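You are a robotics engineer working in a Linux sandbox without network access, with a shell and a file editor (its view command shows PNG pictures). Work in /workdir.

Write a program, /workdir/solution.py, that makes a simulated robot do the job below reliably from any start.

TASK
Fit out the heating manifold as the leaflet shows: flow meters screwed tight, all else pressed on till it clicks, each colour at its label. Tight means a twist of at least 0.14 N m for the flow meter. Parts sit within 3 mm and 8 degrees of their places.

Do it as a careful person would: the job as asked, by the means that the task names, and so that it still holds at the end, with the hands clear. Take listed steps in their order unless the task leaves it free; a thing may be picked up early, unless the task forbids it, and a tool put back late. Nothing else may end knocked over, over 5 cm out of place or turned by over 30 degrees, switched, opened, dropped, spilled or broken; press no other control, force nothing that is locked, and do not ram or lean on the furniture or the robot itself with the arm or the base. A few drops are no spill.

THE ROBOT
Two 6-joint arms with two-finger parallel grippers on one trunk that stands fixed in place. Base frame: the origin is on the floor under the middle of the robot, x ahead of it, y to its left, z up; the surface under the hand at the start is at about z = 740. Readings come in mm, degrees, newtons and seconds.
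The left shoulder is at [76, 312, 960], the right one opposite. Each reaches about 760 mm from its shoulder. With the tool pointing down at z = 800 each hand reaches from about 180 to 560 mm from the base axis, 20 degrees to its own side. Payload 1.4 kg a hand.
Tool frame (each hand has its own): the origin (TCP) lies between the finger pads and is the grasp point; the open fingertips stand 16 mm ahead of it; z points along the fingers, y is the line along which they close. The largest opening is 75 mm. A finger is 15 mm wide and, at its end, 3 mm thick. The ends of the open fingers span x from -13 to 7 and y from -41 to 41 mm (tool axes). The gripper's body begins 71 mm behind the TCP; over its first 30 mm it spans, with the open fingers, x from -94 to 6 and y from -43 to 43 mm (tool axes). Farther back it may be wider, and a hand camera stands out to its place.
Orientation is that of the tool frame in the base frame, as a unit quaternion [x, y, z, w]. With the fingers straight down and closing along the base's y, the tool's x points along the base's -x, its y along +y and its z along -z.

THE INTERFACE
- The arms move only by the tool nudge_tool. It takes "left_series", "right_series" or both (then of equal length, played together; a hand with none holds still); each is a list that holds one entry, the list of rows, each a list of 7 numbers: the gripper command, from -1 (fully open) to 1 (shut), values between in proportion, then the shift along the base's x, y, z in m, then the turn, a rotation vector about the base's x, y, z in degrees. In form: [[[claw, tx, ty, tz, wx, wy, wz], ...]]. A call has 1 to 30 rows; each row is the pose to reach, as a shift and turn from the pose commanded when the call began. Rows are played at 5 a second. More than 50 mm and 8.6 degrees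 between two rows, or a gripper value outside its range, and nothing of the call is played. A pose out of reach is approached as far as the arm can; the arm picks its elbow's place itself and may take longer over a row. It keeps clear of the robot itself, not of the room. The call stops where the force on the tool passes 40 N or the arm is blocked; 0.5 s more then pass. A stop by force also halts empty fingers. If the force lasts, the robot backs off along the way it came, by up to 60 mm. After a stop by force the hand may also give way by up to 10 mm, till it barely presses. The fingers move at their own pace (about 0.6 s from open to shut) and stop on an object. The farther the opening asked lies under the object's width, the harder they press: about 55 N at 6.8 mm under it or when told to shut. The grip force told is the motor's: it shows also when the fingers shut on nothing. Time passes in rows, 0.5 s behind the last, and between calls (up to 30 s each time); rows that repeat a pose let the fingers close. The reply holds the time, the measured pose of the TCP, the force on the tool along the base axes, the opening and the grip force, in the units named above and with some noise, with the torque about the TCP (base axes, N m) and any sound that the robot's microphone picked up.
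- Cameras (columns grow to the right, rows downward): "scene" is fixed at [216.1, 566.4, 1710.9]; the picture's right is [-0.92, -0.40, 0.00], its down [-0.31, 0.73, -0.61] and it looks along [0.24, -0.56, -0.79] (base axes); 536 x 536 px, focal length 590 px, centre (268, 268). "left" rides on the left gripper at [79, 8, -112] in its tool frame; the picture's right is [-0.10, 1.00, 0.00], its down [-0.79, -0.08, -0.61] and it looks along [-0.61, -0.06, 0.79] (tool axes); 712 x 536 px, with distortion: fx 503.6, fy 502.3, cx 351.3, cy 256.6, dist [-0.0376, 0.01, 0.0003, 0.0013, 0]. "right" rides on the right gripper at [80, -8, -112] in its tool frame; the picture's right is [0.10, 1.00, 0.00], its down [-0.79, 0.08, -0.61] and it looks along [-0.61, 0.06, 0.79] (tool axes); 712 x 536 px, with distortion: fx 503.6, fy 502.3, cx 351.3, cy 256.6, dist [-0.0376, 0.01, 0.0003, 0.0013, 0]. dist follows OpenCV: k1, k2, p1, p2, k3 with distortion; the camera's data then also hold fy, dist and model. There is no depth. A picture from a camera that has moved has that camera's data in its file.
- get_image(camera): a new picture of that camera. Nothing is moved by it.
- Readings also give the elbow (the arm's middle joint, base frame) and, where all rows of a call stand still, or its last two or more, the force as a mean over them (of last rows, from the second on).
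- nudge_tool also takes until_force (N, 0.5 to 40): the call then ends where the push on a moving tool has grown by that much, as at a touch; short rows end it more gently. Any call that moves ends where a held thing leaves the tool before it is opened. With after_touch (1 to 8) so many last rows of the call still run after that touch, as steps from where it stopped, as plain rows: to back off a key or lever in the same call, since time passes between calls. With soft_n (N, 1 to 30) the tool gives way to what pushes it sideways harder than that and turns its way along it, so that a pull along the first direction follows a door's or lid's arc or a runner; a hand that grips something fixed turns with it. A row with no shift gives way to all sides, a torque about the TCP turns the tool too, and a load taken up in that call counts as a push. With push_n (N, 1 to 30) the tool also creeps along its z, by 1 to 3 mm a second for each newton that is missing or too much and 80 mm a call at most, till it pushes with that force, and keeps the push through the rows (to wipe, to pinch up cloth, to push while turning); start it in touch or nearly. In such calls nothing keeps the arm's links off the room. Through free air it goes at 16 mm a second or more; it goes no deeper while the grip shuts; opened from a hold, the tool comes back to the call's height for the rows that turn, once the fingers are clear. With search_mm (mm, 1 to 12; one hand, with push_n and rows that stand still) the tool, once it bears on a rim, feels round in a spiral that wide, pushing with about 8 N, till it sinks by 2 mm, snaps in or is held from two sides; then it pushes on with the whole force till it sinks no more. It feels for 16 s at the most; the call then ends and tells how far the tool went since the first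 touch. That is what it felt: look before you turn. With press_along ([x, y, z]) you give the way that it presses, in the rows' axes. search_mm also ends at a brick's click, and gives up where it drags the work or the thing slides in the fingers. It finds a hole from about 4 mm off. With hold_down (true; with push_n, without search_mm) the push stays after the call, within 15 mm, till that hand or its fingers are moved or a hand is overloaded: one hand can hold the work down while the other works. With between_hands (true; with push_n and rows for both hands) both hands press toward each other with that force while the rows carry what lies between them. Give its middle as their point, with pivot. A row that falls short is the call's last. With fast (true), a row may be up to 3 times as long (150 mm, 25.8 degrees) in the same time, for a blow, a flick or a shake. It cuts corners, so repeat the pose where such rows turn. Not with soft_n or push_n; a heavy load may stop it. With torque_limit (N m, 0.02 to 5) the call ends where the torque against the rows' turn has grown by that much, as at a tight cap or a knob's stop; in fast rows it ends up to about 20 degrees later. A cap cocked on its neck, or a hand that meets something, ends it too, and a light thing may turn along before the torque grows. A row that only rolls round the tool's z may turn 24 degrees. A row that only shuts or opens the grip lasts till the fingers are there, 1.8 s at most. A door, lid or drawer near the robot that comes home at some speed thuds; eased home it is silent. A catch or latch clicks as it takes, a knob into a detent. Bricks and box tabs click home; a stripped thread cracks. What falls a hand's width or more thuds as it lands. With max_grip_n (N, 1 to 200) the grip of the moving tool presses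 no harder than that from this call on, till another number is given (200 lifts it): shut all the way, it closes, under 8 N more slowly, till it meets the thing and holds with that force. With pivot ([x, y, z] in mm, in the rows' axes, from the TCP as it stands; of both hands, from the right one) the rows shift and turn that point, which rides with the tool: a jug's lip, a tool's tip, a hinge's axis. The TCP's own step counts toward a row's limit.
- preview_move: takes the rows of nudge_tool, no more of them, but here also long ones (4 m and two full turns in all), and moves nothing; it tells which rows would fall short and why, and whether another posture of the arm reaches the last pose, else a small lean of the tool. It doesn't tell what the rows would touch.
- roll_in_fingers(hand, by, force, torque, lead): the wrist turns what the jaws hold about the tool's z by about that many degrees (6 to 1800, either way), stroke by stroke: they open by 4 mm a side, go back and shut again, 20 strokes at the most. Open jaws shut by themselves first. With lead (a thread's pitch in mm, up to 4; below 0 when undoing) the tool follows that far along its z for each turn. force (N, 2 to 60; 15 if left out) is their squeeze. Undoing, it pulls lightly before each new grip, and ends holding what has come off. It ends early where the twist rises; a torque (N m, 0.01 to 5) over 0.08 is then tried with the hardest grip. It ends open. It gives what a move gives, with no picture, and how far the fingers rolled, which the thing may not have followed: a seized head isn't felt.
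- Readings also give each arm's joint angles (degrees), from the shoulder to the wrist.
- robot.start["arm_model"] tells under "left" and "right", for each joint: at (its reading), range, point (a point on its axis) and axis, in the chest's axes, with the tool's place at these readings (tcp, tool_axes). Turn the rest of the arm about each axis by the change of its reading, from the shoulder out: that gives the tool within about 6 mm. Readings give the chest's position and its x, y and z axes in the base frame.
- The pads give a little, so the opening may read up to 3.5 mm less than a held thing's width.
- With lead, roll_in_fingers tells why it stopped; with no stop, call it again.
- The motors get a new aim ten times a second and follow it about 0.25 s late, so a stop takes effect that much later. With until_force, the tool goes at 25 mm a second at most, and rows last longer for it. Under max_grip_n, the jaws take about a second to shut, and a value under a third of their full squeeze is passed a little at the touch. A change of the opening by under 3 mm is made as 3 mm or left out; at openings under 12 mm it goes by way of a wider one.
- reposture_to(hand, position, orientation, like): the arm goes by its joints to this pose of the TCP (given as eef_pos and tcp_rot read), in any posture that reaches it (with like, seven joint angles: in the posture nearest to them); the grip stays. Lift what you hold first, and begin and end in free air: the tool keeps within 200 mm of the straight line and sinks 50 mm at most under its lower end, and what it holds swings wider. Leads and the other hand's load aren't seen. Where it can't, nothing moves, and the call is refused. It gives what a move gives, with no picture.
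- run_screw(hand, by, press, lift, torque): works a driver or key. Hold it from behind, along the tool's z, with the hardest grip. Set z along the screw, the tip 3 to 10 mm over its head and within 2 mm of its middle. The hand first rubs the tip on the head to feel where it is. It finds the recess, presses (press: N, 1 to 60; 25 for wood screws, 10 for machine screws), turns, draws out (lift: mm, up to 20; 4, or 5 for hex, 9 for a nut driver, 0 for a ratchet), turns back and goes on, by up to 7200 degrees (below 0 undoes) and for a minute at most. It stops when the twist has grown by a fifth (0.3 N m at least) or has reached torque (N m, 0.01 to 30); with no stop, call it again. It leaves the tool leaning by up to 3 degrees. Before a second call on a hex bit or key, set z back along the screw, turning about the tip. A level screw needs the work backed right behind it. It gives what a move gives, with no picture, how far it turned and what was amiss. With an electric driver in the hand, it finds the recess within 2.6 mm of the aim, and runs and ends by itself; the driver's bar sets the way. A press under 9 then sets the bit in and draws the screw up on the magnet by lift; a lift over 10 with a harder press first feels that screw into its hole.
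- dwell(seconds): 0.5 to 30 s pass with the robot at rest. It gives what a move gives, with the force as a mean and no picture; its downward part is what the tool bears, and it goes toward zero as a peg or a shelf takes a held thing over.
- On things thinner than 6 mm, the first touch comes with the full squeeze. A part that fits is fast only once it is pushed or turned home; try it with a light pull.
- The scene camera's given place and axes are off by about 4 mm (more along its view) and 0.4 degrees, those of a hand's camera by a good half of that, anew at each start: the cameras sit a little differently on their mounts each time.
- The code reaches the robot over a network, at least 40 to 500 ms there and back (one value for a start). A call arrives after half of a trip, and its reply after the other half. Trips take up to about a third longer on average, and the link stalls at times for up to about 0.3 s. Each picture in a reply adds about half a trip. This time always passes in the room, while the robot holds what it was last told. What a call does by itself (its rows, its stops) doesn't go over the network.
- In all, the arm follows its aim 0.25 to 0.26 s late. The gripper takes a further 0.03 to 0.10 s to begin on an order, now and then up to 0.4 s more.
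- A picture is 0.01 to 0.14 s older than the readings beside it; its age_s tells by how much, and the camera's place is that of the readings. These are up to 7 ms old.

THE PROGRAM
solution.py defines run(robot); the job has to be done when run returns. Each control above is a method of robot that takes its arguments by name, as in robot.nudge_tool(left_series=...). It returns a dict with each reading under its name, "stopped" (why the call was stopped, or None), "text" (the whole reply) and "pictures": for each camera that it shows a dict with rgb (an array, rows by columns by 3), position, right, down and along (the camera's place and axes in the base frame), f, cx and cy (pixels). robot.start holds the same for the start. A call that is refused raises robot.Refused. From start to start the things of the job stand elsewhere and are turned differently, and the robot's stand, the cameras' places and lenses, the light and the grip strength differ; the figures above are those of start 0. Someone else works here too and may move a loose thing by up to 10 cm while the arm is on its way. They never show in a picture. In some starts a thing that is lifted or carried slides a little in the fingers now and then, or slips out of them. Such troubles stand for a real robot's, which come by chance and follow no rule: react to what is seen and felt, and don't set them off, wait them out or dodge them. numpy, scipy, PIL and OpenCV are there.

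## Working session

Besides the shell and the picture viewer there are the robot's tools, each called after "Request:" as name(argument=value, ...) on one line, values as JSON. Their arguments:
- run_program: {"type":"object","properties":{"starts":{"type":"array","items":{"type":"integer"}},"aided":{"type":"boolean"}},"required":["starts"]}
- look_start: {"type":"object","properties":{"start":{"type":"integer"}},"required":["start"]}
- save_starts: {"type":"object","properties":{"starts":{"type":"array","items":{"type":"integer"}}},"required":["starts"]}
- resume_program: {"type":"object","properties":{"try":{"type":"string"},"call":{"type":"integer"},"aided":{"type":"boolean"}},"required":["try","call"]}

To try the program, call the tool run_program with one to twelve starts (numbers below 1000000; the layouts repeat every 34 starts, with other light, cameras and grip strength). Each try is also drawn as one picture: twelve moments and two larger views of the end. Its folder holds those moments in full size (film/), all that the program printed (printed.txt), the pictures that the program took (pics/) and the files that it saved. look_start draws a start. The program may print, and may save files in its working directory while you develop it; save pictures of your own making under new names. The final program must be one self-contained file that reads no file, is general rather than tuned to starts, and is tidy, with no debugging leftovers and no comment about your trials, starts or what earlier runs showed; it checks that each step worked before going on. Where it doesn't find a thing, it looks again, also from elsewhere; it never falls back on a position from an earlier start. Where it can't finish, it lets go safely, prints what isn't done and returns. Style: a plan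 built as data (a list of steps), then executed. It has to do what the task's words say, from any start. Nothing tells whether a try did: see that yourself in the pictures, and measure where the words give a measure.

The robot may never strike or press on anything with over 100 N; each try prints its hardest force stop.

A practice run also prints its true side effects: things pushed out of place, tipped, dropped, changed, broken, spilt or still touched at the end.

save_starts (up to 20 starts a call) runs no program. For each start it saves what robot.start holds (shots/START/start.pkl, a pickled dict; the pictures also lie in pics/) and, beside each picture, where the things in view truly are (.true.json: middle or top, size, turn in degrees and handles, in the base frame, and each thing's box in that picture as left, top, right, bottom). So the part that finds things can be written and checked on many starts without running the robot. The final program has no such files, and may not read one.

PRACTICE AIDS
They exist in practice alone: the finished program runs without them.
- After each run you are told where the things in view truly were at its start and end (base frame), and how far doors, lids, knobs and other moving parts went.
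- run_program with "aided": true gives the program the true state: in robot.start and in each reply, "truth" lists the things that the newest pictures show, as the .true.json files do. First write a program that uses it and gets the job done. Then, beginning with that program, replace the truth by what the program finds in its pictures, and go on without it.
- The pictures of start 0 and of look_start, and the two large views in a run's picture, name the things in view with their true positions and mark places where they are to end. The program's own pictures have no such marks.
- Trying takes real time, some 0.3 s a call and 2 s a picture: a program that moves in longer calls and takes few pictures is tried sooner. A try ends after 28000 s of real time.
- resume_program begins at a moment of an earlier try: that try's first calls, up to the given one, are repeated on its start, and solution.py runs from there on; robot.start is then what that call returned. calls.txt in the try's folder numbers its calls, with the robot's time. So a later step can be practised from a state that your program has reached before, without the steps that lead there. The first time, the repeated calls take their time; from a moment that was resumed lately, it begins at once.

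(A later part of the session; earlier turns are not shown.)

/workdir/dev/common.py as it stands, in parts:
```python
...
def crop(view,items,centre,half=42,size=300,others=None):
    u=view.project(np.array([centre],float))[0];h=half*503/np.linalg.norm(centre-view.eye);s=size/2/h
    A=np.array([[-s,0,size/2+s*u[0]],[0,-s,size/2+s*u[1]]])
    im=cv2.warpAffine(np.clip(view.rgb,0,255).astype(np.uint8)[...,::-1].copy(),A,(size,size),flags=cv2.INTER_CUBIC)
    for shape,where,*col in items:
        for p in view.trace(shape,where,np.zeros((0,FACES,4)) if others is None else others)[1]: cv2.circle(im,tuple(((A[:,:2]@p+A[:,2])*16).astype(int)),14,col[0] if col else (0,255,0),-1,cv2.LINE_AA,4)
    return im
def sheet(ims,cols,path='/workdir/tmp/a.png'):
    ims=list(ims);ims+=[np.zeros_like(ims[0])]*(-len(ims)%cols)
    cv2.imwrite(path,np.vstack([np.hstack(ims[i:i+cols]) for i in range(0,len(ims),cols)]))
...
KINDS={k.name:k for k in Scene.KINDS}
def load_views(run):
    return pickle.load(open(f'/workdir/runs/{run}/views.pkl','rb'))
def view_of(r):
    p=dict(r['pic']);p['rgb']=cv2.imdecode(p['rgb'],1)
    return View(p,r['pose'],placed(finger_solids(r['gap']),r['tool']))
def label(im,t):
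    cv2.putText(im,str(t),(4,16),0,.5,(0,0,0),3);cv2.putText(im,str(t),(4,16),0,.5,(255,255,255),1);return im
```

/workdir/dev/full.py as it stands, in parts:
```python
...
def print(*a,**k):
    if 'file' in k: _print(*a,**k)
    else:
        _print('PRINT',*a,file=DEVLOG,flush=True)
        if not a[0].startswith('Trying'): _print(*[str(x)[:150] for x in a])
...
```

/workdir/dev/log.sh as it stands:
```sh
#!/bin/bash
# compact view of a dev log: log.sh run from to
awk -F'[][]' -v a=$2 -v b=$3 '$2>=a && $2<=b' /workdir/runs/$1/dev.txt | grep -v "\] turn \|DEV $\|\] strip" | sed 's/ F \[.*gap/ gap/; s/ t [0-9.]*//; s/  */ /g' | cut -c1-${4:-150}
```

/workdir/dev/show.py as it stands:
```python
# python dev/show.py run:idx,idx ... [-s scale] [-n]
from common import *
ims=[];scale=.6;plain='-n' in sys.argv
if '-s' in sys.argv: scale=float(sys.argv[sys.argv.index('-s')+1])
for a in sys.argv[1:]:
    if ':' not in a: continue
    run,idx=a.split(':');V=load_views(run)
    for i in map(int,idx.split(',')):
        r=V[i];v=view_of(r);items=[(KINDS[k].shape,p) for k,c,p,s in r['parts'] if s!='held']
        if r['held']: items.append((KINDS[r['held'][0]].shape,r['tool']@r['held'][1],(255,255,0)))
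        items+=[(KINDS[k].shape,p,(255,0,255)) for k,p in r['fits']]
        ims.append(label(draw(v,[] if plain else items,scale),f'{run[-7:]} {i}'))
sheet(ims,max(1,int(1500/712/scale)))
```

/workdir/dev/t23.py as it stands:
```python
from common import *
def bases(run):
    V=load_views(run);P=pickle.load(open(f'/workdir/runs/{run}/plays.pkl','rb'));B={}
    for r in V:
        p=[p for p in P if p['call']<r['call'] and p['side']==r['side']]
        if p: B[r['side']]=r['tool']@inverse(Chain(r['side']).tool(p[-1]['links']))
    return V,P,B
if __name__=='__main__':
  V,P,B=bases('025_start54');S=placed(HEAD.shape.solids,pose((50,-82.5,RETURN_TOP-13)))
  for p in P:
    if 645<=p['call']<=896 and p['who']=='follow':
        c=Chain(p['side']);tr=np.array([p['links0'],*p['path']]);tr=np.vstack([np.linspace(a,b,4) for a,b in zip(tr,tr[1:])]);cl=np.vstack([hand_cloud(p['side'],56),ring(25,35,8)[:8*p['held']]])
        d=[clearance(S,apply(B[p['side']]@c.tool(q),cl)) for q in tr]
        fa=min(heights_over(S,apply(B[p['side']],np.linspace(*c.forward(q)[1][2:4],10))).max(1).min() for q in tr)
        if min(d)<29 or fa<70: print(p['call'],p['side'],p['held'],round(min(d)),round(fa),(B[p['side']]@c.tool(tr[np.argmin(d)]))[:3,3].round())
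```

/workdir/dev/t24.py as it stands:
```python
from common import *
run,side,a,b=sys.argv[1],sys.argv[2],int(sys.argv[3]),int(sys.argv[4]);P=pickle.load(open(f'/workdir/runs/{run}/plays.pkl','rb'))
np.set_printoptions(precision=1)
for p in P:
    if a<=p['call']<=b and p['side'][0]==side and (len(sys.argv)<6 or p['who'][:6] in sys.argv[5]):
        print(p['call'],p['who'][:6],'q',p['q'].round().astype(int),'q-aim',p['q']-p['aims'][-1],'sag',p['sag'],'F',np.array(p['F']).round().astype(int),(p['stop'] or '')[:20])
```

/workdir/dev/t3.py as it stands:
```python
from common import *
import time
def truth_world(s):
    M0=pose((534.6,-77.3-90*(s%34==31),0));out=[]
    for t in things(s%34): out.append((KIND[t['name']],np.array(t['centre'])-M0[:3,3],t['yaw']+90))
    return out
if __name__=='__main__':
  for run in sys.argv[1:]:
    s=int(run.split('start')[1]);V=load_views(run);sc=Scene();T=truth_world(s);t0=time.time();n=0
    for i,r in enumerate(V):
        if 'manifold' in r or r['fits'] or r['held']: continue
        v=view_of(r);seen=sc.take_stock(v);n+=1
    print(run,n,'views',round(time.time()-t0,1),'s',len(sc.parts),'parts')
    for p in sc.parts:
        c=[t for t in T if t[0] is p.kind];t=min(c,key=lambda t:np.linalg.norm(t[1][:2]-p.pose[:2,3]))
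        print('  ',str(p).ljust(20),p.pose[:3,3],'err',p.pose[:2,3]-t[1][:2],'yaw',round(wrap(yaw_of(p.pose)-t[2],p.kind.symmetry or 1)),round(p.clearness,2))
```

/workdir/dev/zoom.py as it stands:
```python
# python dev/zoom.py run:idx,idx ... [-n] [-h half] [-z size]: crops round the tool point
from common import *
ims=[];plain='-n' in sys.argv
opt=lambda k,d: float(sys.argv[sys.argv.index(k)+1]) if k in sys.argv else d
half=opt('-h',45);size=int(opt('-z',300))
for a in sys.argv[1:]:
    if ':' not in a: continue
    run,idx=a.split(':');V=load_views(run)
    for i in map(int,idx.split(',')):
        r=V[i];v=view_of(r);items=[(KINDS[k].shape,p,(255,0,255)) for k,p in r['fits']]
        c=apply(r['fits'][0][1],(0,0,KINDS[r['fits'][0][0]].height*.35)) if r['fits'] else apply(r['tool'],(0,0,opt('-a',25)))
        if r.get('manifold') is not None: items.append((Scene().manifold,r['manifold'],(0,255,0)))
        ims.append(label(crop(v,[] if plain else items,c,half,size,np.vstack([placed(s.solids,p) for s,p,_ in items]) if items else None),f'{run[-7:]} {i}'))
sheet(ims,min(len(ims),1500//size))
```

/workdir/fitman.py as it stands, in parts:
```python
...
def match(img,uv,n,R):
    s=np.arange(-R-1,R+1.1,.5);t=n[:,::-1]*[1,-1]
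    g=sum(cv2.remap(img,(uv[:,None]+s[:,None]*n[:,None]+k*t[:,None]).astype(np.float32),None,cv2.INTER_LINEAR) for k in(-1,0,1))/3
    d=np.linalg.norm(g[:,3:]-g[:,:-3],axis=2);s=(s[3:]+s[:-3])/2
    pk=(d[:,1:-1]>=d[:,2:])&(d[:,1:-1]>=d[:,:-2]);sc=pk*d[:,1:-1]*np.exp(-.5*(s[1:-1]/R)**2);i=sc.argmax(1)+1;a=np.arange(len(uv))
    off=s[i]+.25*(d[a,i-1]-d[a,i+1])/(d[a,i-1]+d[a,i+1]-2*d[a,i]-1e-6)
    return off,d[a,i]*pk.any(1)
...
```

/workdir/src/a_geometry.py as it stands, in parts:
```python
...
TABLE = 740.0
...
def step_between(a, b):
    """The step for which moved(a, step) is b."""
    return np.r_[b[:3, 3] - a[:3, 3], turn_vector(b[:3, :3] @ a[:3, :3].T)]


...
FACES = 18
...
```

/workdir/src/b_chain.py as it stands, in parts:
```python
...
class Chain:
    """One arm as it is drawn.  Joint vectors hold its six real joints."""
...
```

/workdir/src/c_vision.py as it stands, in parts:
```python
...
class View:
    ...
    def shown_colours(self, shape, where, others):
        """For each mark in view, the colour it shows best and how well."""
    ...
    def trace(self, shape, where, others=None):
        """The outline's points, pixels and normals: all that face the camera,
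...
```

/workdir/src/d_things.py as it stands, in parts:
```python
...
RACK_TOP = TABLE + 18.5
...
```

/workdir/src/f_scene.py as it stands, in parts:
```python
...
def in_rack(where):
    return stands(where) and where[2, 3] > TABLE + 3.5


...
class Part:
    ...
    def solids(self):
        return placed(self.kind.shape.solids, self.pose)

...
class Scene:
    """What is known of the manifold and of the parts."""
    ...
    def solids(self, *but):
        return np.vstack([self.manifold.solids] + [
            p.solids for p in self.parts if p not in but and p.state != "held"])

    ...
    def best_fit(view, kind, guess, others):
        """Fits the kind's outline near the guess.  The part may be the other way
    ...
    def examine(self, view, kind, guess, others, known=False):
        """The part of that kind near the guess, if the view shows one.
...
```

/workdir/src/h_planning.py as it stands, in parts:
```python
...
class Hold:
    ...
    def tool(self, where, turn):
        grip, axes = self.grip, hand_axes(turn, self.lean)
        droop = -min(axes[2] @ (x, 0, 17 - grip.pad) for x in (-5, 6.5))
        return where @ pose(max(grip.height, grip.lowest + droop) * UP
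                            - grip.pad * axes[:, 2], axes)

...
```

Request:
run_program(starts=[0])

```text
start 0: the program ran to its end; ended at 454 s after 96 calls; force stops 0; side effects: none; picture: runs/026_start0/film.png
truly, at the start (base frame, mm): flow meter middle [422.0, 259.0, 777.0], turned -80.0 degrees; flow meter middle [483.0, 270.0, 777.0], turned -80.0 degrees; flow meter middle [544.0, 280.0, 777.0], turned -80.0 degrees; flow meter middle [606.0, 291.0, 777.0], turned -80.0 degrees; lock collar middle [400.0, -180.0, 750.0], turned -90.0 degrees; lock collar middle [424.0, -331.0, 750.0], turned -72.0 degrees; lock collar middle [683.0, -230.0, 750.0], turned -86.0 degrees; lock collar middle [538.0, -306.0, 750.0], turned -100.0 degrees; valve head middle [583.0, -385.0, 766.0], turned -91.0 degrees; valve head middle [334.0, -349.0, 766.0], turned -51.0 degrees; valve head middle [752.0, -348.0, 766.0], turned -75.0 degrees; valve head middle [515.0, -382.0, 766.0], turned -92.0 degrees; pipe thermometer middle [412.0, 319.0, 759.0], turned -80.0 degrees; pipe thermometer middle [473.0, 329.0, 759.0], turned -80.0 degrees; wing handle middle [464.0, -430.0, 752.0], turned -82.0 degrees; wing handle middle [513.0, -481.0, 752.0], turned -79.0 degrees
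truly, at the end (base frame, mm): flow meter middle [422.0, 259.0, 777.0], turned -80.0 degrees; flow meter middle [483.0, 270.0, 777.0], turned -80.0 degrees; flow meter middle [544.0, 280.0, 777.0], turned -80.0 degrees; flow meter middle [606.0, 291.0, 777.0], turned -80.0 degrees; lock collar middle [400.0, -180.0, 750.0], turned -90.0 degrees; lock collar middle [424.0, -331.0, 750.0], turned -72.0 degrees; lock collar middle [683.0, -230.0, 750.0], turned -86.0 degrees; lock collar middle [538.0, -306.0, 750.0], turned -100.0 degrees; valve head middle [583.0, -385.0, 766.0], turned -91.0 degrees; valve head middle [334.0, -349.0, 766.0], turned -51.0 degrees; valve head middle [752.0, -348.0, 766.0], turned -75.0 degrees; valve head middle [515.0, -382.0, 766.0], turned -92.0 degrees; pipe thermometer middle [412.0, 319.0, 759.0], turned -80.0 degrees; pipe thermometer middle [473.0, 329.0, 759.0], turned -80.0 degrees; wing handle middle [464.0, -430.0, 752.0], turned -82.0 degrees; wing handle middle [513.0, -481.0, 752.0], turned -79.0 degrees
l start [0.08 0.23 0.31 0.09 0.00 0.20] [-0.04  0.11  0.29 -0.01  0.02  0.20] [ 0.08  0.00  0.11  0.11  0.11 -0.00]
  sync 0.9 [0.0 0.0 0.0 0.0 0.0 0.0] []
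l synced [0.08 0.10 0.65 0.14 0.01 0.01] [0.01 0.09 0.61 0.02 0.20 0.10] [ 0.03  0.12 -0.02  0.17  0.09  0.11]
  sync 1.0 [ 0.0  0.0  0.0 -0.0  0.0  0.0] []
l synced [ 0.10 -0.02  0.41  0.21 -0.10  0.00] [0.04 0.22 0.31 0.09 0.08 0.00] [0.03 0.17 0.40 0.01 0.18 0.10]
l off [-1.52  3.92 -8.34  7.85 -2.30 -1.61] [-1.98 -0.03 -1.21 -0.09 -3.41 -2.00] [-0.01 -0.78  0.26 -2.04  2.21 -0.09]
  sync 0.9 [ 0.0  0.1  0.0  0.7 -1.2 -0.0] []
l synced [0.14 0.12 0.60 0.09 0.08 0.10] [ 0.06  0.03  0.52  0.20  0.12 -0.00] [-0.03  0.10  0.10  0.10  0.11  0.00]
r start [-0.04  0.19  0.30  0.31  0.02  0.00] [0.10 0.13 0.38 0.16 0.20 0.20] [0.05 0.09 0.08 0.28 0.18 0.10]
  sync 0.9 [0.0 0.0 0.0 0.0 0.0 0.0] []
r synced [ 0.01  0.27  0.37  0.19  0.10 -0.10] [0.09 0.11 0.32 0.21 0.21 0.20] [0.07 0.01 0.27 0.17 0.11 0.01]
  sync 0.8 [0.0 0.0 0.0 0.0 0.0 0.0] []
r synced [ 0.05  0.20  0.39  0.19 -0.02 -0.00] [ 0.07  0.29  0.29 -0.00  0.11  0.10] [-0.07  0.08  0.20  0.01  0.09 -0.00]
r off [-1.51  3.81 -8.32  7.98 -2.30 -1.60] [-2.05  0.11 -1.10 -0.20 -3.42 -2.00] [ 0.10 -0.79  0.14 -2.07  2.00 -0.10]
  sync 0.9 [-0.0 -0.0 -0.0  0.8 -1.0  0.0] []
r synced [ 0.08  0.29  0.06  0.47  0.11 -0.00] [ 0.01  0.19  0.39  0.20 -0.00  0.00] [ 0.06  0.03  0.23 -0.09  0.08 -0.00]
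```

```bash
cd /workdir/dev && ./log.sh 025_start90 543 590 170; python t24.py 025_start90 r 556 570; echo; ./log.sh 025_start82 508 520 170; echo;  ./log.sh 025_start54 500 514 170
```

```text
[545] DONE press on the lock collar at circuit 3
[545] CARRY press on the lock collar at circuit 4 lock collar [ 139.0 -152.0 740.0] t0 r g33/13 lean 30 15>23 steep w -12.0 to [-50.0 -82.5] t0
[547] pick 64 lock collar None None 
[547] TROUBLE press on the lock collar at circuit 4 the part is not where it was
[555] CARRY press on the lock collar at circuit 4 lock collar [ 140.0 -151.0 740.0] t0 r g33/13 lean 30 15>23 steep w -12.4 to [-50.0 -82.5] t0
[557] pick 69 lock collar [ 0.0 0.9 -0.9 0.0 0.0 0.0] 1.43 
[559] pick 70 lock collar [ 1.5 0.2 -0.6 0.0 0.0 0.0] 1.04 
[564] at [-4.7 -1.1 -5.5 -0.5 0.6 -0.1] gap 46.6 grip 0.1
[569] TROUBLE press on the lock collar at circuit 4 the hand does not get down to the part
[569] CARRY press on the lock collar at circuit 4 lock collar [ 142.0 -151.0 740.0] t0 r g33/13 lean 30 15>23 steep w -18.9 to [-50.0 -82.5] t0
[571] pick 73 lock collar [-0.7 0.8 -1.5 0.0 0.0 0.0] 1.21 
[573] pick 74 lock collar [ 0.4 0.2 -0.1 0.0 0.0 0.0] 1.15 
[578] at [ 0.3 -1.3 0.2 -0.4 -0.3 -0.5] gap 46.6 grip 0.1
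[579] shut [-0.2 -1.5 -0.1 -0.4 -0.2 -0.5] gap 32.6 grip 59.8
[581] held 75 [-0.5 1.3 0.5 -0.1 0.5 -0.0] 0.85 62 tilt 3.18 
[583] held 76 [-0.0 -0.5 -0.1 -0.0 0.0 -0.0] 0.71 73 tilt 0.07 
[585] held 77 [-0.3 0.2 0.3 0.1 -0.1 0.0] 0.8 74 tilt 0.1 
[589] over [0.6 1.0 5.7 0.3 0.1 0.3] gap 32.6 grip 59.6
[590] landed [ -1.6 0.1 -12.3 -0.2 1.9 0.3] gap 32.6 grip 60.5
557 follow q [  6  70  42  32  86 -11] q-aim [-0.4 -2.1  1.8 -1.8 -0.7 -0.4] sag [ 0.1  0.2 -1.0  0.4 -0.0 -0.1] F [ 0 -1  1] 
559 follow q [  6  72  42  33  86 -11] q-aim [-0.3 -2.0  2.4 -1.5 -0.2  0.3] sag [ 0.1  0.3 -1.0  0.4 -0.0 -0.1] F [-4 -1  0] 
560 settle q [  6  73  41  32  85 -11] q-aim [-0.3 -1.6  1.3 -0.7  0.2  0.3] sag [ 0.1  0.3 -1.1  0.5 -0.0 -0.1] F [-5  0  0] 
561 settle q [  6  73  41  33  85 -11] q-aim [-0.3 -1.5  1.4 -0.8  0.1  0.3] sag [ 0.1  0.3 -1.1  0.6 -0.1 -0.1] F [-4 -1  0] 
562 lower q [  6  73  41  33  85 -11] q-aim [-0.3 -1.6  1.3 -0.8  0.1  0.3] sag [ 0.1  0.3 -1.1  0.7 -0.1 -0.1] F [-3 -1  0] 
563 lower q [  6  73  39  33  85 -11] q-aim [-0.2  1.8 -0.3 -0.1  0.2  0.3] sag [ 0.1  0.3 -1.1  0.7 -0.1 -0.1] F [5 0 0] 
564 follow q [  6  68  41  33  86 -11] q-aim [-0.1  1.4 -0.5  0.7 -0.4  0.4] sag [ 0.1  0.3 -1.1  0.7 -0.1 -0.1] F [5 0 0] 
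565 follow q [ 13  56  38  64 103  30] q-aim [-0.3  0.4  3.1 -2.1 -0.7 -0.7] sag [ 0.1  0.3 -1.0  0.6 -0.1 -0.1] F [ 0  0 -2] 
567 follow q [  1  58  34  65  77 -38] q-aim [ 0.3 -1.0  0.2 -0.4  0.6  0.6] sag [ 0.1  0.5 -1.2  0.8 -0.1 -0.1] F [-4  1 -1] 
569 follow q [  6  69  41  33  85 -12] q-aim [-0.1 -1.7  1.6 -1.3 -0.3 -0.7] sag [ 0.0  0.5 -1.2  0.8 -0.1 -0.0] F [-4 -1  0] 

[508] >> heard: snap
[508] pushed 31 [ 0.1 -0.9 0.3 -0.2 0.1 -0.1] gap 32.7 grip 53.9 None
[511] DONE press on the lock collar at circuit 3
[511] CARRY press on the lock collar at circuit 4 lock collar [ 150.0 -102.0 739.0] t0 r g33/13 lean 46 53>15 steep w -30.1 to [-50.0 -82.5] t0
[513] pick 63 lock collar [-0.3 2.3 -0.5 0.0 0.0 0.0] 1.56 
[513] TROUBLE press on the lock collar at circuit 4 the part has to be taken in another way
[513] CARRY press on the lock collar at circuit 4 lock collar [149.0 -99.0 739.0] t0 r g33/13 lean 50 60>15 steep w -37.4 to [-50.0 -82.5] t0
[515] pick 64 lock collar [-0.2 -0.1 0.5 0.0 0.0 0.0] 2.0 
[517] pick 65 lock collar None None 
[520] at [-0.0 1.1 4.1 -0.6 -0.3 -0.1] gap 47.5 grip 0.1

[500] >> heard: snap
[500] pushed 25 [-0.3 0.0 0.0 -0.0 0.2 0.0] gap 33.1 grip 58.3 None
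[503] DONE press on the lock collar at circuit 2
[503] CARRY press on the lock collar at circuit 3 lock collar [ 15.0 -251.0 739.0] t0 r g33/13 lean 18 -60>-0 w -8.0 to [-50.0 -27.5] t0
[505] pick 58 lock collar None None 
[505] TROUBLE press on the lock collar at circuit 3 the part is not where it was
[505] CARRY press on the lock collar at circuit 3 lock collar [ 132.0 -238.0 739.0] t0 r g33/13 lean 38 -0>7 w -10.2 to [-50.0 -27.5] t0
[507] pick 59 lock collar [ 1.2 0.5 -0.3 0.0 0.0 0.0] 1.15 
[509] pick 60 lock collar [ 0.4 0.1 -0.0 0.0 0.0 0.0] 1.27 
[511] at [ 1.0 -1.0 -0.4 0.1 -0.2 -0.2] gap 47.2 grip 0.1
[512] shut [ 1.0 0.3 -0.4 -0.0 -0.2 -0.1] gap 32.8 grip 57.5
[514] held 61 [-1.8 0.8 0.9 -0.1 -0.2 0.0] 0.78 74 tilt 0.28 
```

```bash
cd /workdir/dev && ./log.sh 025_start81 290 335 170; python sum.py 025 | grep -v "^  "
```

```text
025_start54 me me me me co co co(c2) co(p2) he he he he ga ga ha(c2)(k2@749) ha(c5)(k3@857)(p7) ve(c2) ve(k11@1002)
025_start81 me me me(k6@364) me co co co co he he he he ga ga ha(c2) ha(c2)(k2@801)(p4) ve(c2) ve(k2@882)
025_start82 me me me me co co co(p2) co(c2)(p2) he he he(p3) he ga ga ha(c4)(k2@755)
025_start90 me me me(k2@364) me co co co co(c3) he he he(p3) he ga ga ha(c2)(k3@808) ha(c4) ve(c2)(p2) ve
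```

```bash
cd /workdir/dev && ./log.sh 025_start81 225 300 170 | head -60; python zoom.py 025_start90:64,69,70 025_start82:63,64,65 025_start54:58 -z 210 -h 70; cp ../tmp/a.png ../tmp/b.png; python show.py 025_start54:58 025_start90:64 025_start82:65 -s 0.7
```

```text
[234] DONE screw in the flow meter at circuit 2
[234] CARRY screw in the flow meter at circuit 3 flow meter [ 90.0 368.0 747.0] t0 l g25/21 lean 38 -0>-60 w -15.7 to [-50.0 -27.5] t0
[237] pick 36 flow meter [-0.0 0.3 0.2 0.0 0.0 0.0] 0.99 
[239] pick 37 flow meter [ 0.0 -0.3 -0.7 0.0 0.0 0.0] 1.02 
[244] at [-0.5 -1.2 -1.1 -0.0 -0.2 -0.0] gap 39.4 grip 0.1
[245] shut [-0.7 -0.6 -0.9 0.0 -0.3 0.1] gap 24.4 grip 53.0
[247] held 38 [ 1.2 -0.3 -0.4 0.0 -1.8 -0.0] 0.54 77 tilt 1.47 
[249] held 39 [ 0.3 0.1 1.0 -0.1 -1.2 0.0] 0.55 77 tilt 1.07 
[251] held 40 [-1.0 0.1 0.3 0.0 0.5 -0.0] 0.44 77 tilt 0.54 
[255] over [ 0.8 -1.4 5.9 -0.2 0.6 -0.4] gap 24.4 grip 53.3
[256] landed [ 0.5 -0.4 1.2 0.2 0.9 -0.3] gap 24.4 grip 53.6
[258] held 41 [-0.4 -0.1 -0.0 -0.1 -0.7 0.0] 0.49 77 tilt 0.57 
[261] over [ 1.0 -1.7 8.7 -1.4 -0.3 0.1] gap 24.4 grip 53.1
[262] landed [-0.6 -0.4 1.0 -0.7 0.2 -0.0] gap 24.4 grip 53.2
[264] held 42 [ 0.3 -0.0 0.4 0.1 -0.1 0.0] 0.54 77 tilt 0.54 
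[269] over [ 1.7 -3.3 9.5 -1.1 -0.3 -0.5] gap 24.4 grip 52.9
[270] landed [ 0.3 -2.2 2.0 -0.6 0.2 -0.6] gap 24.4 grip 52.5
[272] held 43 [ 0.1 -0.1 0.3 -0.1 -0.1 0.0] 0.5 77 tilt 0.12 
[274] over [ 1.6 -0.4 14.1 -0.5 -0.2 0.4] gap 24.2 grip 52.8
[275] landed [-0.3 0.8 0.3 0.3 0.7 0.3] gap 24.2 grip 53.1
[277] held 44 [ 0.0 -0.2 0.0 -0.1 -0.2 0.0] 0.49 75 tilt 0.4 
[279] over [ 2.7 -4.0 9.2 -1.3 -0.7 -0.4] gap 24.2 grip 52.9
[280] landed [ 1.8 -3.0 2.4 -0.7 -0.1 -0.5] gap 24.2 grip 52.4
[282] held 45 [-0.0 0.2 0.1 0.1 0.2 -0.0] 0.47 76 tilt 0.33 
[282] over [-0.6 0.9 9.1 -0.1 0.3 -0.0] gap 24.2 grip 52.9
[283] landed [-1.5 3.3 -3.4 0.9 0.9 0.1] gap 24.2 grip 53.1
[286] TURN right 18 21 [np.float64(102.48903422124305)]
```

View /workdir/tmp/a.png

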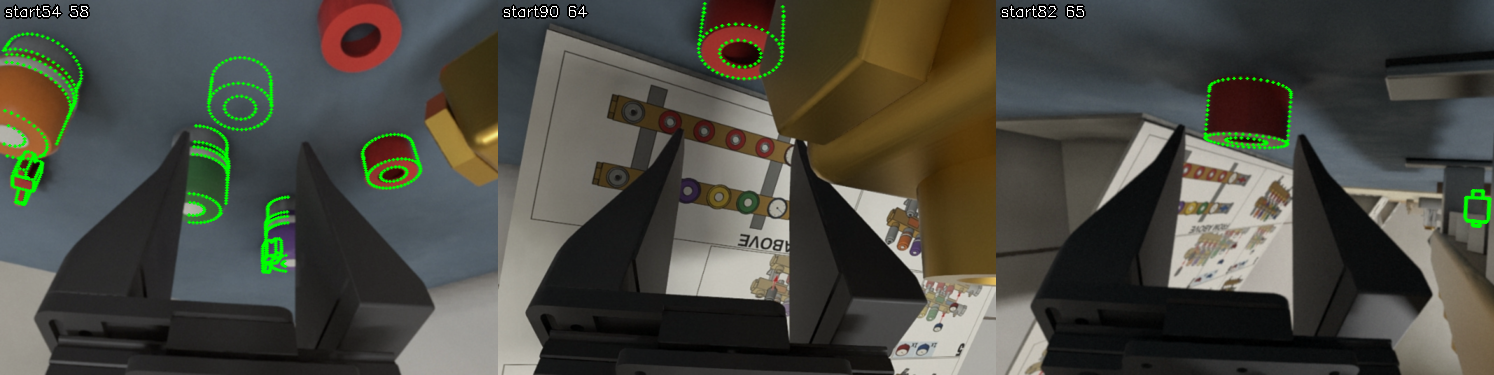

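View /workdir/tmp/b.png

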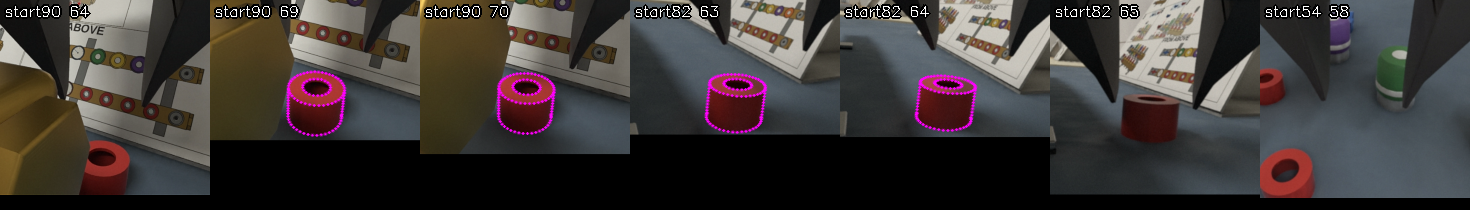

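```bash
cd /workdir/dev && ./log.sh 025_start54 622 650 150; python t24.py 025_start54 r 634 650; ./log.sh 025_start54 860 905 150 | grep -v "pick\|held"; python t23.py
```

```text
[623] DONE press on the purple valve head at circuit 3
[623] CARRY press on the orange valve head at circuit 4 orange valve head [ -79.0 -305.0 742.0] t0 r g42/42 lean 34 -15>45 w -9.8 to [ 50.0 -82.5] t0
[625] pick 84 orange valve head [-0.8 0.2 -0.1 0.0 0.0 0.0] 0.88 
[627] pick 85 orange valve head [-0.4 0.4 0.3 0.0 0.0 0.0] 1.0 
[631] at [-1.4 -0.1 -1.1 -0.2 -0.3 0.0] gap 55.8 grip 0.0
[632] shut [-1.3 0.2 -1.0 -0.1 -0.4 -0.1] gap 40.2 grip 57.7
[634] held 86 [ 1.0 0.6 -0.5 -0.2 0.5 -0.0] 0.7 197 tilt 0.66 
[636] held 87 [ 0.9 0.3 0.0 -0.1 -0.1 0.0] 0.7 196 tilt 1.19 
[638] held 88 [-0.5 -0.1 -0.1 -0.0 0.2 0.0] 0.68 196 tilt 0.66 
[642] over [ 1.1 0.3 5.6 0.2 -0.4 0.4] gap 40.2 grip 57.8
[643] landed [-0.1 -0.6 -3.4 -0.0 0.5 0.3] gap 40.2 grip 57.6
[644] >> heard: snap
[644] pushed 25 [ 0.0 -1.1 0.0 0.0 0.2 0.3] gap 40.2 grip 58.2 None
[647] DONE press on the orange valve head at circuit 4
[647] CARRY press on the blue thermometer at the return bar blue thermometer [-89.0 430.0 748.0] t0 l g40/20 lean 42 -56>-22 w -13.8 to [ 50.0 142.5] 
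[650] pick 89 blue thermometer [-0.1 0.4 -0.4 0.0 0.0 0.0] 1.17 
634 follow q [ 10  46  55  52  70 -28] q-aim [-0.2  2.7 -1.7  2.0  0.2  0.4] sag [-0.1 -0.4 -0.1 -0.1 -0.2  0.0] F [5 0 0] 
636 follow q [ 10  45  60  47  69 -28] q-aim [-0.2  1.8 -1.2  1.5  0.4  0.5] sag [-0.1 -0.4  0.1 -0.3 -0.2  0.0] F [4 0 0] 
638 settle q [ 10  45  62  46  69 -28] q-aim [-0.2  1.7  0.0  0.9  0.3  0.4] sag [-0.1 -0.4  0.1 -0.5 -0.2  0.0] F [-1  0 -1] 
639 settle q [ 10  45  61  45  69 -28] q-aim [-0.2  1.7 -0.1  0.9  0.3  0.3] sag [-0.1 -0.4  0.1 -0.7 -0.2  0.0] F [2 0 0] 
640 settle q [ 10  45  62  45  69 -28] q-aim [-0.1  1.6 -0.0  0.8  0.3  0.3] sag [-0.1 -0.4  0.1 -0.8 -0.3  0.0] F [ 2  2 -1] 
641 settle q [ 10  45  62  45  69 -29] q-aim [-0.1  1.6 -0.0  0.8  0.2  0.3] sag [-0.1 -0.4  0.1 -0.8 -0.3  0.0] F [ 1  0 -2] 
642 lower q [ 10  46  61  45  69 -29] q-aim [-0.1 -2.3 -0.1  0.8  0.3  0.3] sag [-0.1 -0.4  0.1 -0.8 -0.3  0.0] F [-3 -1  3] 
643 push q [ 10  46  64  42  69 -28] q-aim [-0.1  0.7 -0.7  1.4 -0.0 -0.4] sag [-0.1 -0.4  0.1 -0.8 -0.3  0.0] F [-3  0  1] 
644 relax q [ 10  46  64  42  69 -28] q-aim [ 0.0  0.4 -0.1  0.8  0.2 -0.0] sag [-0.1 -0.4  0.1 -0.8 -0.3  0.0] F [0 0 0] 
645 set_fi q [ 10  46  64  42  69 -29] q-aim [ 0.0  0.4 -0.1  0.8  0.2 -0.0] sag [-0.1 -0.4  0.1 -0.8 -0.3  0.0] F [ 0  0 -1] 
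646 follow q [  8  38  66  47  67 -31] q-aim [ 0.3  1.7 -0.9 -1.0  0.6  0.6] sag [-0.1 -0.4  0.1 -0.8 -0.3  0.0] F [3 0 0] 
647 follow q [-36   4  95  78  88 -19] q-aim [ 0.3  1.0 -0.5 -1.0 -0.5 -0.6] sag [-0.1 -0.3  0.1 -0.6 -0.3  0.0] F [2 0 1] 
[869] at [-2.1 1.7 1.6 2.5 0.5 0.1] gap 46.0 grip 0.1
[870] shut [-2.2 1.5 1.5 2.4 0.5 0.1] gap 30.8 grip 57.4
[876] down [-6.3 3.2 1.3 1.2 1.3 -0.3] gap 30.8 grip 57.8
[879] CARRY press on the air vent at the return bar air vent [-191.0 73.0 740.0] t0 r g32/39 lean 26 45>15 w -7.4 to [ 50.0 -137.5] t0
[891] at [-1.0 -1.6 -2.3 -1.5 -0.6 -0.3] gap 45.2 grip 0.0
[892] shut [-0.9 -1.7 -2.3 -1.5 -0.6 -0.3] gap 31.2 grip 57.7
[902] over [ 1.1 0.1 3.6 0.5 -0.1 0.2] gap 31.2 grip 58.2
[903] landed [ 0.7 -0.0 -9.6 0.3 0.9 0.2] gap 31.2 grip 58.3
[904] >> heard: snap
[904] pushed 25 [ 1.3 -2.3 0.2 -0.2 0.1 0.0] gap 31.2 grip 57.8 None
646 right False 3 226 [ 44.00 -92.00 897.00]
710 right True 2 171 [ 55.00 -86.00 934.00]
894 right True 14 249 [  49.00 -139.00  930.00]
896 right True 5 250 [  49.00 -141.00  911.00]
```

```bash
cd /workdir/dev && ./log.sh 025_start54 690 722 150; python t24.py 025_start54 r 705 716; ls ../runs/025_start54/film; python - <<'E'
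from t23 import *
V,P,B=bases('025_start54')
np.set_printoptions(precision=0)
for p in P:
    if p['call']==710:
        c=Chain('right');print([ (B['right']@c.tool(q))[:3,3].round().astype(int).tolist() for q in [p['links0'],*p['path']]])
E
```

```text
[692] over [-0.1 -0.7 1.3 -0.6 0.4 0.2] gap 39.0 grip 57.4
[693] landed [ 0.7 0.2 -2.3 -0.4 0.5 0.3] gap 39.0 grip 57.7
[694] >> heard: snap
[694] pushed 25 [ 1.1 1.6 0.3 -0.4 0.3 0.4] gap 39.0 grip 58.0 None
[697] DONE press on the red thermometer at the flow bar
[697] CARRY press on the blue wing handle at the return bar blue wing handle [ 170.0 -411.0 739.0] t0 r g14/11 lean 50 -43>45 w -38.5 to [-185.0 70.0]
[700] pick 99 blue wing handle [-2.1 -1.2 -0.1 0.0 0.0 0.5] 0.74 
[702] pick 100 blue wing handle [-0.5 1.4 0.3 0.0 0.0 0.5] 0.75 
[707] at [-0.2 0.5 0.2 -0.8 -1.7 -1.7] gap 28.1 grip 0.0
[708] shut [-0.5 0.1 -0.4 -0.7 -1.5 -1.7] gap 14.0 grip 58.2
[710] held 101 [ 1.5 0.7 0.0 -0.5 -0.7 2.1] 0.58 93 tilt 3.37 
[713] held 102 [ 0.8 0.3 0.3 0.3 -0.3 -0.3] 0.51 90 tilt 1.82 
[715] down [10.5 0.4 1.5 1.8 -1.7 -0.5] gap 14.0 grip 58.0
[718] CARRY press on the blue wing handle at the return bar blue wing handle [-174.0 70.0 740.0] t0 l g55/17 lean 30 -45>-0 w -22.4 to [ 50.0 202.5] t
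[721] pick 103 blue wing handle [ 4.4 -3.4 -0.3 0.0 0.0 4.2] 0.84 
705 settle q [-13  82  31  24 110  20] q-aim [ 0.1  1.4 -4.0  1.6 -0.3 -0.6] sag [-0.1 -0.9  0.5 -0.8  0.0  0.0] F [-2  0  1] 
706 settle q [-13  83  29  24 110  20] q-aim [ 0.0  2.2 -5.5  2.1 -0.3 -0.6] sag [-0.1 -0.9  0.5 -1.2  0.2  0.0] F [-4  1  0] 
707 set_fi q [-13  83  30  24 110  20] q-aim [ 0.1  1.9 -4.8  1.6 -0.2 -0.6] sag [-0.1 -0.9  0.5 -1.7  0.2  0.0] F [-1  0  2] 
708 follow q [-12  79  31  23 111  21] q-aim [-0.3  4.4 -4.7  0.2 -1.2 -1.6] sag [-0.1 -0.9  0.5 -1.7  0.2  0.0] F [ 3 -1  0] 
710 follow q [ 43  27 140 -35  88   1] q-aim [-1.1  0.2 -1.0  0.5 -0.9 -0.8] sag [-0.1 -1.1  0.7 -1.7  0.2  0.0] F [1 1 1] 
713 follow q [ 43  30 139 -38  88   1] q-aim [-1.3  0.2  0.2  0.4 -1.4 -0.8] sag [-0.1 -1.1  0.6 -1.5  0.2  0.0] F [-1  0  2] 
714 lower q [ 43  33 139 -41  88   1] q-aim [-1.2 -1.3  0.2 -2.5 -1.4 -0.9] sag [ 0.1 -1.1  0.6 -1.5  0.2  0.0] F [-4 -4  9] 
715 relax q [ 43  33 139 -42  87   0] q-aim [-0.5  1.1 -0.7  0.8 -0.7 -0.6] sag [ 0.1 -1.1  0.6 -1.5  0.2  0.0] F [0 1 0] 
716 set_fi q [ 43  33 139 -42  87   0] q-aim [-0.5  1.1 -0.7  0.5 -0.7 -0.8] sag [ 0.1 -1.1  0.6 -1.5  0.2  0.0] F [0 0 0] 
00_0s.png
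01_59s.png
02_117s.png
03_246s.png
04_394s.png
05_610s.png
06_839s.png
07_1042s.png
08_1284s.png
09_1756s.png
10_2161s.png
11_2559s.png
[[169, -410, 789], [155, -406, 796], [155, -406, 812], [148, -404, 826], [148, -404, 842], [150, -371, 853], [150, -338, 863], [147, -306, 873], [142, -274, 883], [135, -243, 892], [125, -212, 901], [113, -183, 909], [100, -154, 917], [84, -127, 924], [67, -102, 930], [49, -78, 936], [29, -56, 941], [7, -35, 945], [-15, -16, 949], [-39, 1, 952], [-63, 16, 955], [-88, 29, 956], [-113, 41, 957], [-139, 50, 957], [-165, 58, 956], [-190, 64, 955], [-190, 64, 939], [-190, 64, 923], [-190, 64, 907], [-190, 64, 891], [-190, 64, 875], [-190, 64, 859], [-190, 64, 843], [-190, 64, 827], [-190, 64, 811], [-190, 64, 795], [-190, 64, 779]]
```

```bash
cd /workdir/dev && python t24.py 025_start54 r 696 704;  python t24.py 025_start54 r 716 790 follow; python t24.py 025_start54 r 790 905 follow | tail -12; sed -n '697,712p' ../runs/025_start54/calls.txt | tr '\n' ';'
```

```text
698 follow q [-10  65  58  12 113  23] q-aim [-0.2  0.4 -3.1  1.1 -1.0 -1.5] sag [-0.1 -0.3 -0.1 -0.5 -0.2  0.0] F [0 0 1] 
700 follow q [-11  73  46  15 111  22] q-aim [ 0.3  0.4 -1.7 -0.1  0.1 -0.4] sag [-0.1 -0.5  0.1 -0.4 -0.2  0.0] F [-4  1  0] 
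702 follow q [-13  82  31  20 111  21] q-aim [ 0.2  0.9 -3.3 -0.4 -0.1 -0.2] sag [-0.1 -0.7  0.3 -0.5 -0.2  0.0] F [-4  1  2] 
703 settle q [-13  82  31  22 111  20] q-aim [ 0.1  1.3 -4.0  0.4 -0.0 -0.6] sag [-0.1 -0.9  0.5 -0.5 -0.2  0.0] F [-2  0  0] 
704 settle q [-13  82  31  24 109  20] q-aim [ 0.1  1.2 -3.9  1.0 -0.2 -0.6] sag [-0.1 -0.9  0.5 -0.5 -0.2  0.0] F [0 0 1] 
717 follow q [ 42  19 150 -42  86  -1] q-aim [-0.4  2.6 -0.7 -2.7 -0.4 -0.3] sag [ 0.1 -1.1  0.6 -1.5  0.2  0.0] F [ 1  1 -1] 
718 follow q [-36   4  95  77  89 -19] q-aim [ 0.5  1.4  1.2 -1.3 -0.9  0.0] sag [ 0.1 -1.3  0.5 -1.3  0.2  0.0] F [0 1 0] 
750 follow q [-26  46  76  51  97  57] q-aim [-0.1 -0.2 -1.2  0.0 -0.4 -1.1] sag [ 0.0 -1.3  0.3 -1.1  0.2  0.2] F [0 0 1] 
752 follow q [-27  49  78  47  97  57] q-aim [ 0.5 -0.4 -1.4 -0.2 -0.4 -1.0] sag [ 0.0 -1.3  0.3 -0.9  0.2  0.2] F [0 0 1] 
754 follow q [-27  51  78  44  97  57] q-aim [ 0.7 -1.1 -1.6  0.3  0.2  0.2] sag [ 0.0 -1.2  0.4 -0.7  0.2  0.2] F [0 1 4] 
763 follow q [-26  45  77  53  97  58] q-aim [-0.5  2.2  0.7 -1.5  0.3 -1.4] sag [ 0.0 -1.0  0.4 -0.0  0.1  0.2] F [ 0  0 -1] 
764 follow q [-17  37  96  35 115  64] q-aim [ 0.0  0.0 -1.1 -0.3 -0.8 -1.3] sag [ 0.0 -1.0  0.3  0.2  0.1  0.3] F [0 0 0] 
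766 follow q [-26  16  92  58  88   1] q-aim [ 0.4  1.9  0.5 -1.4  0.1 -0.1] sag [ 0.0 -1.0  0.3  0.3  0.1  0.3] F [ 0  0 -1] 
768 follow q [-23  31  87  51  96  33] q-aim [-0.3 -0.1  0.5 -0.2 -0.9 -1.5] sag [-0.0 -0.9  0.3  0.4  0.2  0.4] F [-2  0  0] 
770 follow q [-24  53  63  64  88 -30] q-aim [ 0.1 -0.0 -2.0  0.9 -0.3 -0.3] sag [ 0.0 -1.0  0.3  0.5  0.3  0.5] F [0 0 1] 
772 follow q [-24  55  65  59  88 -30] q-aim [ 0.2  0.2 -2.8  1.3 -0.5 -1.1] sag [ 0.0 -1.1  0.3  0.5  0.3  0.5] F [1 0 1] 
774 follow q [-24  58  67  55  88 -30] q-aim [ 0.1  0.2 -2.7  1.1 -0.5 -0.9] sag [ 0.0 -1.2  0.5  0.3  0.3  0.5] F [-1  0  0] 
777 follow q [-24  56  64  60  88 -30] q-aim [-0.0  3.5 -1.3  0.4 -0.3 -0.9] sag [ 0.0 -1.3  0.7  0.1  0.3  0.5] F [ 0  0 -1] 
779 follow q [44 50 79 53 88 -1] q-aim [-0.7 -0.4 -0.8 -0.2 -0.7 -1.7] sag [ 0.0 -1.5  0.9 -0.1  0.3  0.5] F [0 0 0] 
782 follow q [44 51 79 51 88 -1] q-aim [-0.8 -0.6  0.6 -0.2 -1.2 -2.2] sag [ 0.0 -1.4  0.7  0.1  0.3  0.5] F [-2 -2  0] 
786 follow q [43 47 76 60 88 -1] q-aim [-0.4  2.3  0.7 -1.0 -0.3 -0.8] sag [ 0.0 -1.3  0.7  0.3  0.3  0.7] F [ 0 -1 -2] 
787 follow q [-36   4  95  79  89 -19] q-aim [ 0.2  1.6 -0.7 -1.4 -0.2 -0.3] sag [ 0.0 -1.2  0.6  0.3  0.3  0.7] F [ 2 -1  1] 
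880 follow q [ 44  18 119  18  87   1] q-aim [-1.3 -0.3 -0.4 -0.1 -1.1 -2.0] sag [ 0.0 -1.1  0.4  0.4  0.3  0.8] F [0 0 1] 
882 follow q [ 45  24 117  14  88   2] q-aim [-1.2 -0.5  1.6 -0.7 -1.1 -2.0] sag [ 0.2 -1.0  0.3  0.5  0.3  0.9] F [-1 -1  1] 
884 follow q [ 45  30 115  10  88   2] q-aim [-1.3 -0.3  1.4 -0.7 -1.0 -1.7] sag [ 0.4 -0.9  0.1  0.7  0.3  0.9] F [-1 -2  0] 
892 follow q [ 45  25 113  17  88   2] q-aim [-1.1  1.7  2.2 -1.8 -1.3 -1.2] sag [ 0.4 -1.0 -0.1  1.3  0.5  0.9] F [-1  0 -3] 
894 follow q [ 7 51 45 62 83 -4] q-aim [-0.7  0.4  0.1  1.0 -0.4 -0.7] sag [ 0.4 -0.9 -0.3  1.3  0.6  0.9] F [-4 -1 -2] 
896 follow q [ 7 49 53 55 83 -5] q-aim [-0.7  3.1 -1.6  0.9 -0.3 -0.1] sag [ 0.4 -1.1 -0.3  1.1  0.6  0.9] F [4 1 0] 
697 1722.7 s nudge_tool;698 1728.5 s nudge_tool;699 1733.7 s nudge_tool;700 1733.9 s get_image;701 1736.1 s nudge_tool;702 1736.2 s get_image;703 1738.1 s nudge_tool;704 1742.2 s nudge_tool;705 1746.3 s nudge_tool;706 1750.4 s nudge_tool;707 1754.5 s nudge_tool;708 1755.9 s nudge_tool;709 1758.2 s nudge_tool;710 1758.4 s get_image;711 1765.4 s nudge_tool;712 1768.1 s nudge_tool;
```

```bash
cd /workdir/dev && cat > t25.py <<'E'
from common import *
import re
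# known-part looks that failed in picks
ims=[]
for d in sorted(sum((glob.glob(f'/workdir/runs/{a}*') for a in sys.argv[1:]),[])):
    run=d.split('/')[-1];L=[re.match(r'\[\d+\] pick (\d+) (.*) None None',l) for l in open(d+'/dev.txt')];L=[m for m in L if m]
    if not L: continue
    V=load_views(run)
    for m in L:
        r=V[int(m[1])];v=view_of(r);sc=Scene();sc.parts=[Part(KINDS[n],c,p,s) for n,c,p,s in r['parts']]
        part=min((p for p in sc.parts if str(p)==m[2]),key=lambda p:np.linalg.norm(p.middle-r['tool'][:3,3]));kind=part.kind
        level=RACK_TOP if in_rack(part.pose) else TABLE;others=np.vstack([sc.solids(part),[[(0,0,1,.5-level)]*FACES]])
        fit=sc.best_fit(v,kind,part.pose,others);shown=v.shown_colours(kind.shape,fit.pose,others);whole=(v.trace(kind.shape,fit.pose)[0][:,2]>=level-.5).sum()
        print(run[-7:],m[1],m[2],'sup',round(fit.support,2),'count',fit.count,whole,{k:round(float(x[0]),2) for k,x in shown.items()},step_between(part.pose,fit.pose).round(1),'now',bool(sc.examine(v,kind,part.pose,sc.solids(part),True)))
        ims.append(label(crop(v,[(kind.shape,fit.pose,(255,0,255))],part.middle,45,240),f'{run[-7:]} {m[1]}'))
sheet(ims,6)
E
python t25.py 024 025
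```

```text
start54 58 lock collar sup 0.01 count 83 83 {0: 0.0} [-0.00 -0.10  0.00  0.00  0.00  0.00] now False
start54 111 red wing handle sup 0.2 count 148 148 {0: 0.94} [-2.60  3.60 -0.50  0.00  0.00 -2.20] now False
start81 69 lock collar sup 0.81 count 83 83 {0: 0.4} [ 0.20  0.90 -0.20  0.00  0.00  0.00] now False
start82 65 lock collar sup 0.77 count 83 83 {0: 0.33} [ 0.30 -0.30 -0.50  0.00  0.00  0.00] now False
start82 103 blue wing handle sup 0.42 count 138 138 {0: 0.81} [-0.50 -3.00  1.40  0.00  0.00 -1.10] now False
start82 106 blue wing handle sup 0.41 count 137 137 {0: 0.81} [2.00 0.90 1.70 0.00 0.00 0.60] now False
start82 110 blue wing handle sup 0.41 count 133 133 {0: 0.82} [-0.60  0.70  0.40  0.00  0.00 -0.20] now False
start82 120 red wing handle sup 0.06 count 123 131 {0: 0.56} [ 2.30  2.50 -0.30  0.00  0.00 -2.90] now False
start90 64 lock collar sup 0.86 count 44 83 {} [ 1.90  1.40 -1.10  0.00  0.00  0.00] now False
start90 140 air vent sup 0.64 count 96 96 {0: 0.45, 1: 1.0} [-0.60  0.50 -0.00  0.00  0.00  0.00] now False
```

View /workdir/tmp/a.png

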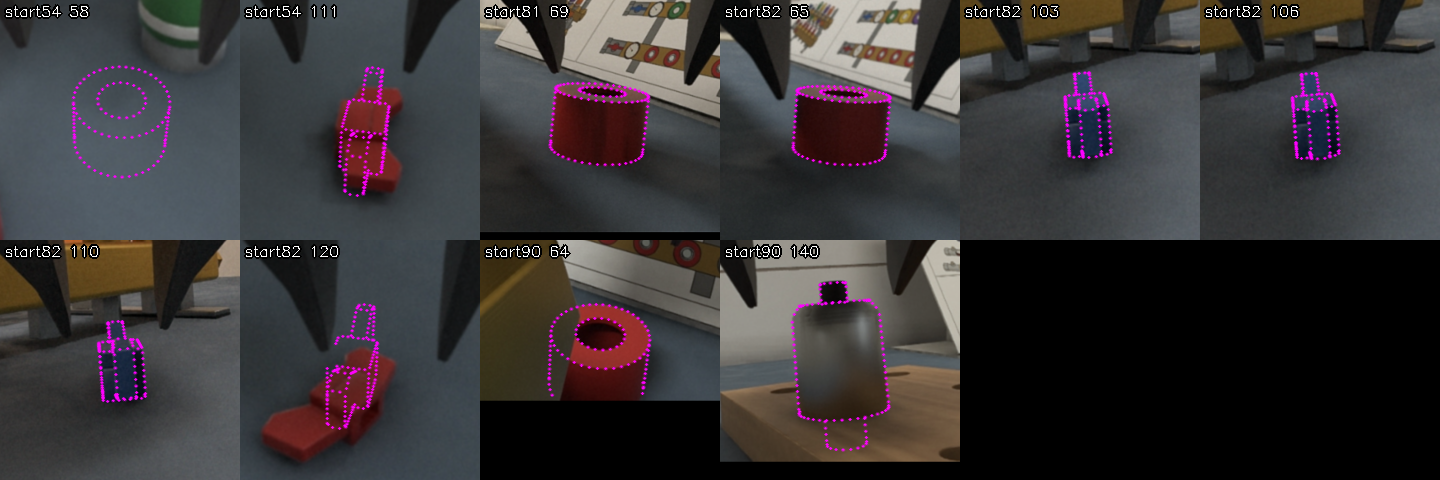

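```bash
cd /workdir/dev && cat testplan.py sub.py
```

```text
from common import *
from t3 import truth_world
import time
say=lambda *a:None
_h=open('/workdir/dev/hooks.py').read();exec(_h[_h.index('def show(c)'):_h.index('def rel')])
class Fake:
    def __init__(s,k): s.start=pickle.load(open(f'/workdir/shots/{k}/start.pkl','rb'))
def fitter(k):
    w=Fitter(Fake(k));sc=w.scene
    for a in w.arms: a.calibration.root=pose(a.chain.root-(534.6,-77.3-90*(k==31),0))
    cols={HEAD:list(ROOM_COLOURS),GAUGE:['red','blue'],HANDLE:['red','blue']}
    T=sorted(truth_world(k),key=lambda t:t[1][0]);rng=np.random.default_rng(k);rng.shuffle(cols[HEAD])
    for kind,c,yaw in T: sc.parts.append(Part(kind,cols[kind].pop(0) if kind in cols else '',upright((*c[:2],RACK_TOP-kind.spigot if kind.spigot else TABLE),yaw)))
    sc.outline_rack();return w
def world(k): w=fitter(k);return w.arms,w.scene
def put(arm,links):
    arm.q=arm.aim=links-arm.calibration.errors(links,np.zeros(6))
def dry(w,st,log):
    sc=w.scene
    for n in range(7):
        t=time.time()
        try: c=w.choose(sc.loose(st.kind,st.colour),st.seat)
        except Trouble as e: log('  NOWAY',st,[p.pose[:2,3].round() for p in sc.loose(st.kind,st.colour)]);sc.parts.remove(sc.loose(st.kind,st.colour)[0]);return
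        p=c.part;b=c.place.where;arm=c.pick.hold.arm;bad=''
        put(arm,Arm.PARKED);arm.opening=arm.gap=c.pick.hold.grip.width+14
        try:
            R=route(arm,c.pick.before(60),sc.obstacles());m=room(arm,map(arm.tool_at,R),sc.obstacles());arm.held=p;p.state='held';arm.in_hand=inverse(c.place.tool)@b;arm.opening=0;arm.gap=c.pick.hold.grip.width;put(arm,arm.links_for(c.pick.lifted(35)))
            R=route(arm,arm.tool_for(raised(b,st.kind.rim+30 if b is st.seat else 20)),sc.obstacles());m=min(m,room(arm,map(arm.tool_at,R),sc.obstacles()))
            if m<3: bad=f'TIGHT {m:.0f}'
        except Trouble as e: bad=f'ROUTE {e} {arm.held}'
        log('  ',show(c),f'{time.time()-t:.0f}s',bad)
        arm.held=None;p.state='loose';p.pose=b
        if b is st.seat: p.state='fast';return
    log('  LOOP',st);p.pose,p.state=st.seat,'fast'
if __name__=='__main__':
  for k in map(int,sys.argv[1:]):
    w=fitter(k);print('layout',k)
    for st in make_plan(ROOM_COLOURS): dry(w,st,lambda *a:print(k,*a,flush=True))
def sub(path,*pairs):
    path='/workdir/'+path;s=open(path).read()
    for a,b in pairs:
        assert a in s,(path,a)
        s=s.replace(a,b)
    open(path,'w').write(s)
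def between(path,a,b,new):
    path='/workdir/'+path;s=open(path).read();i=s.index(a);j=s.index(b,i) if b else len(s)
    open(path,'w').write(s[:i]+new+s[j:])
```

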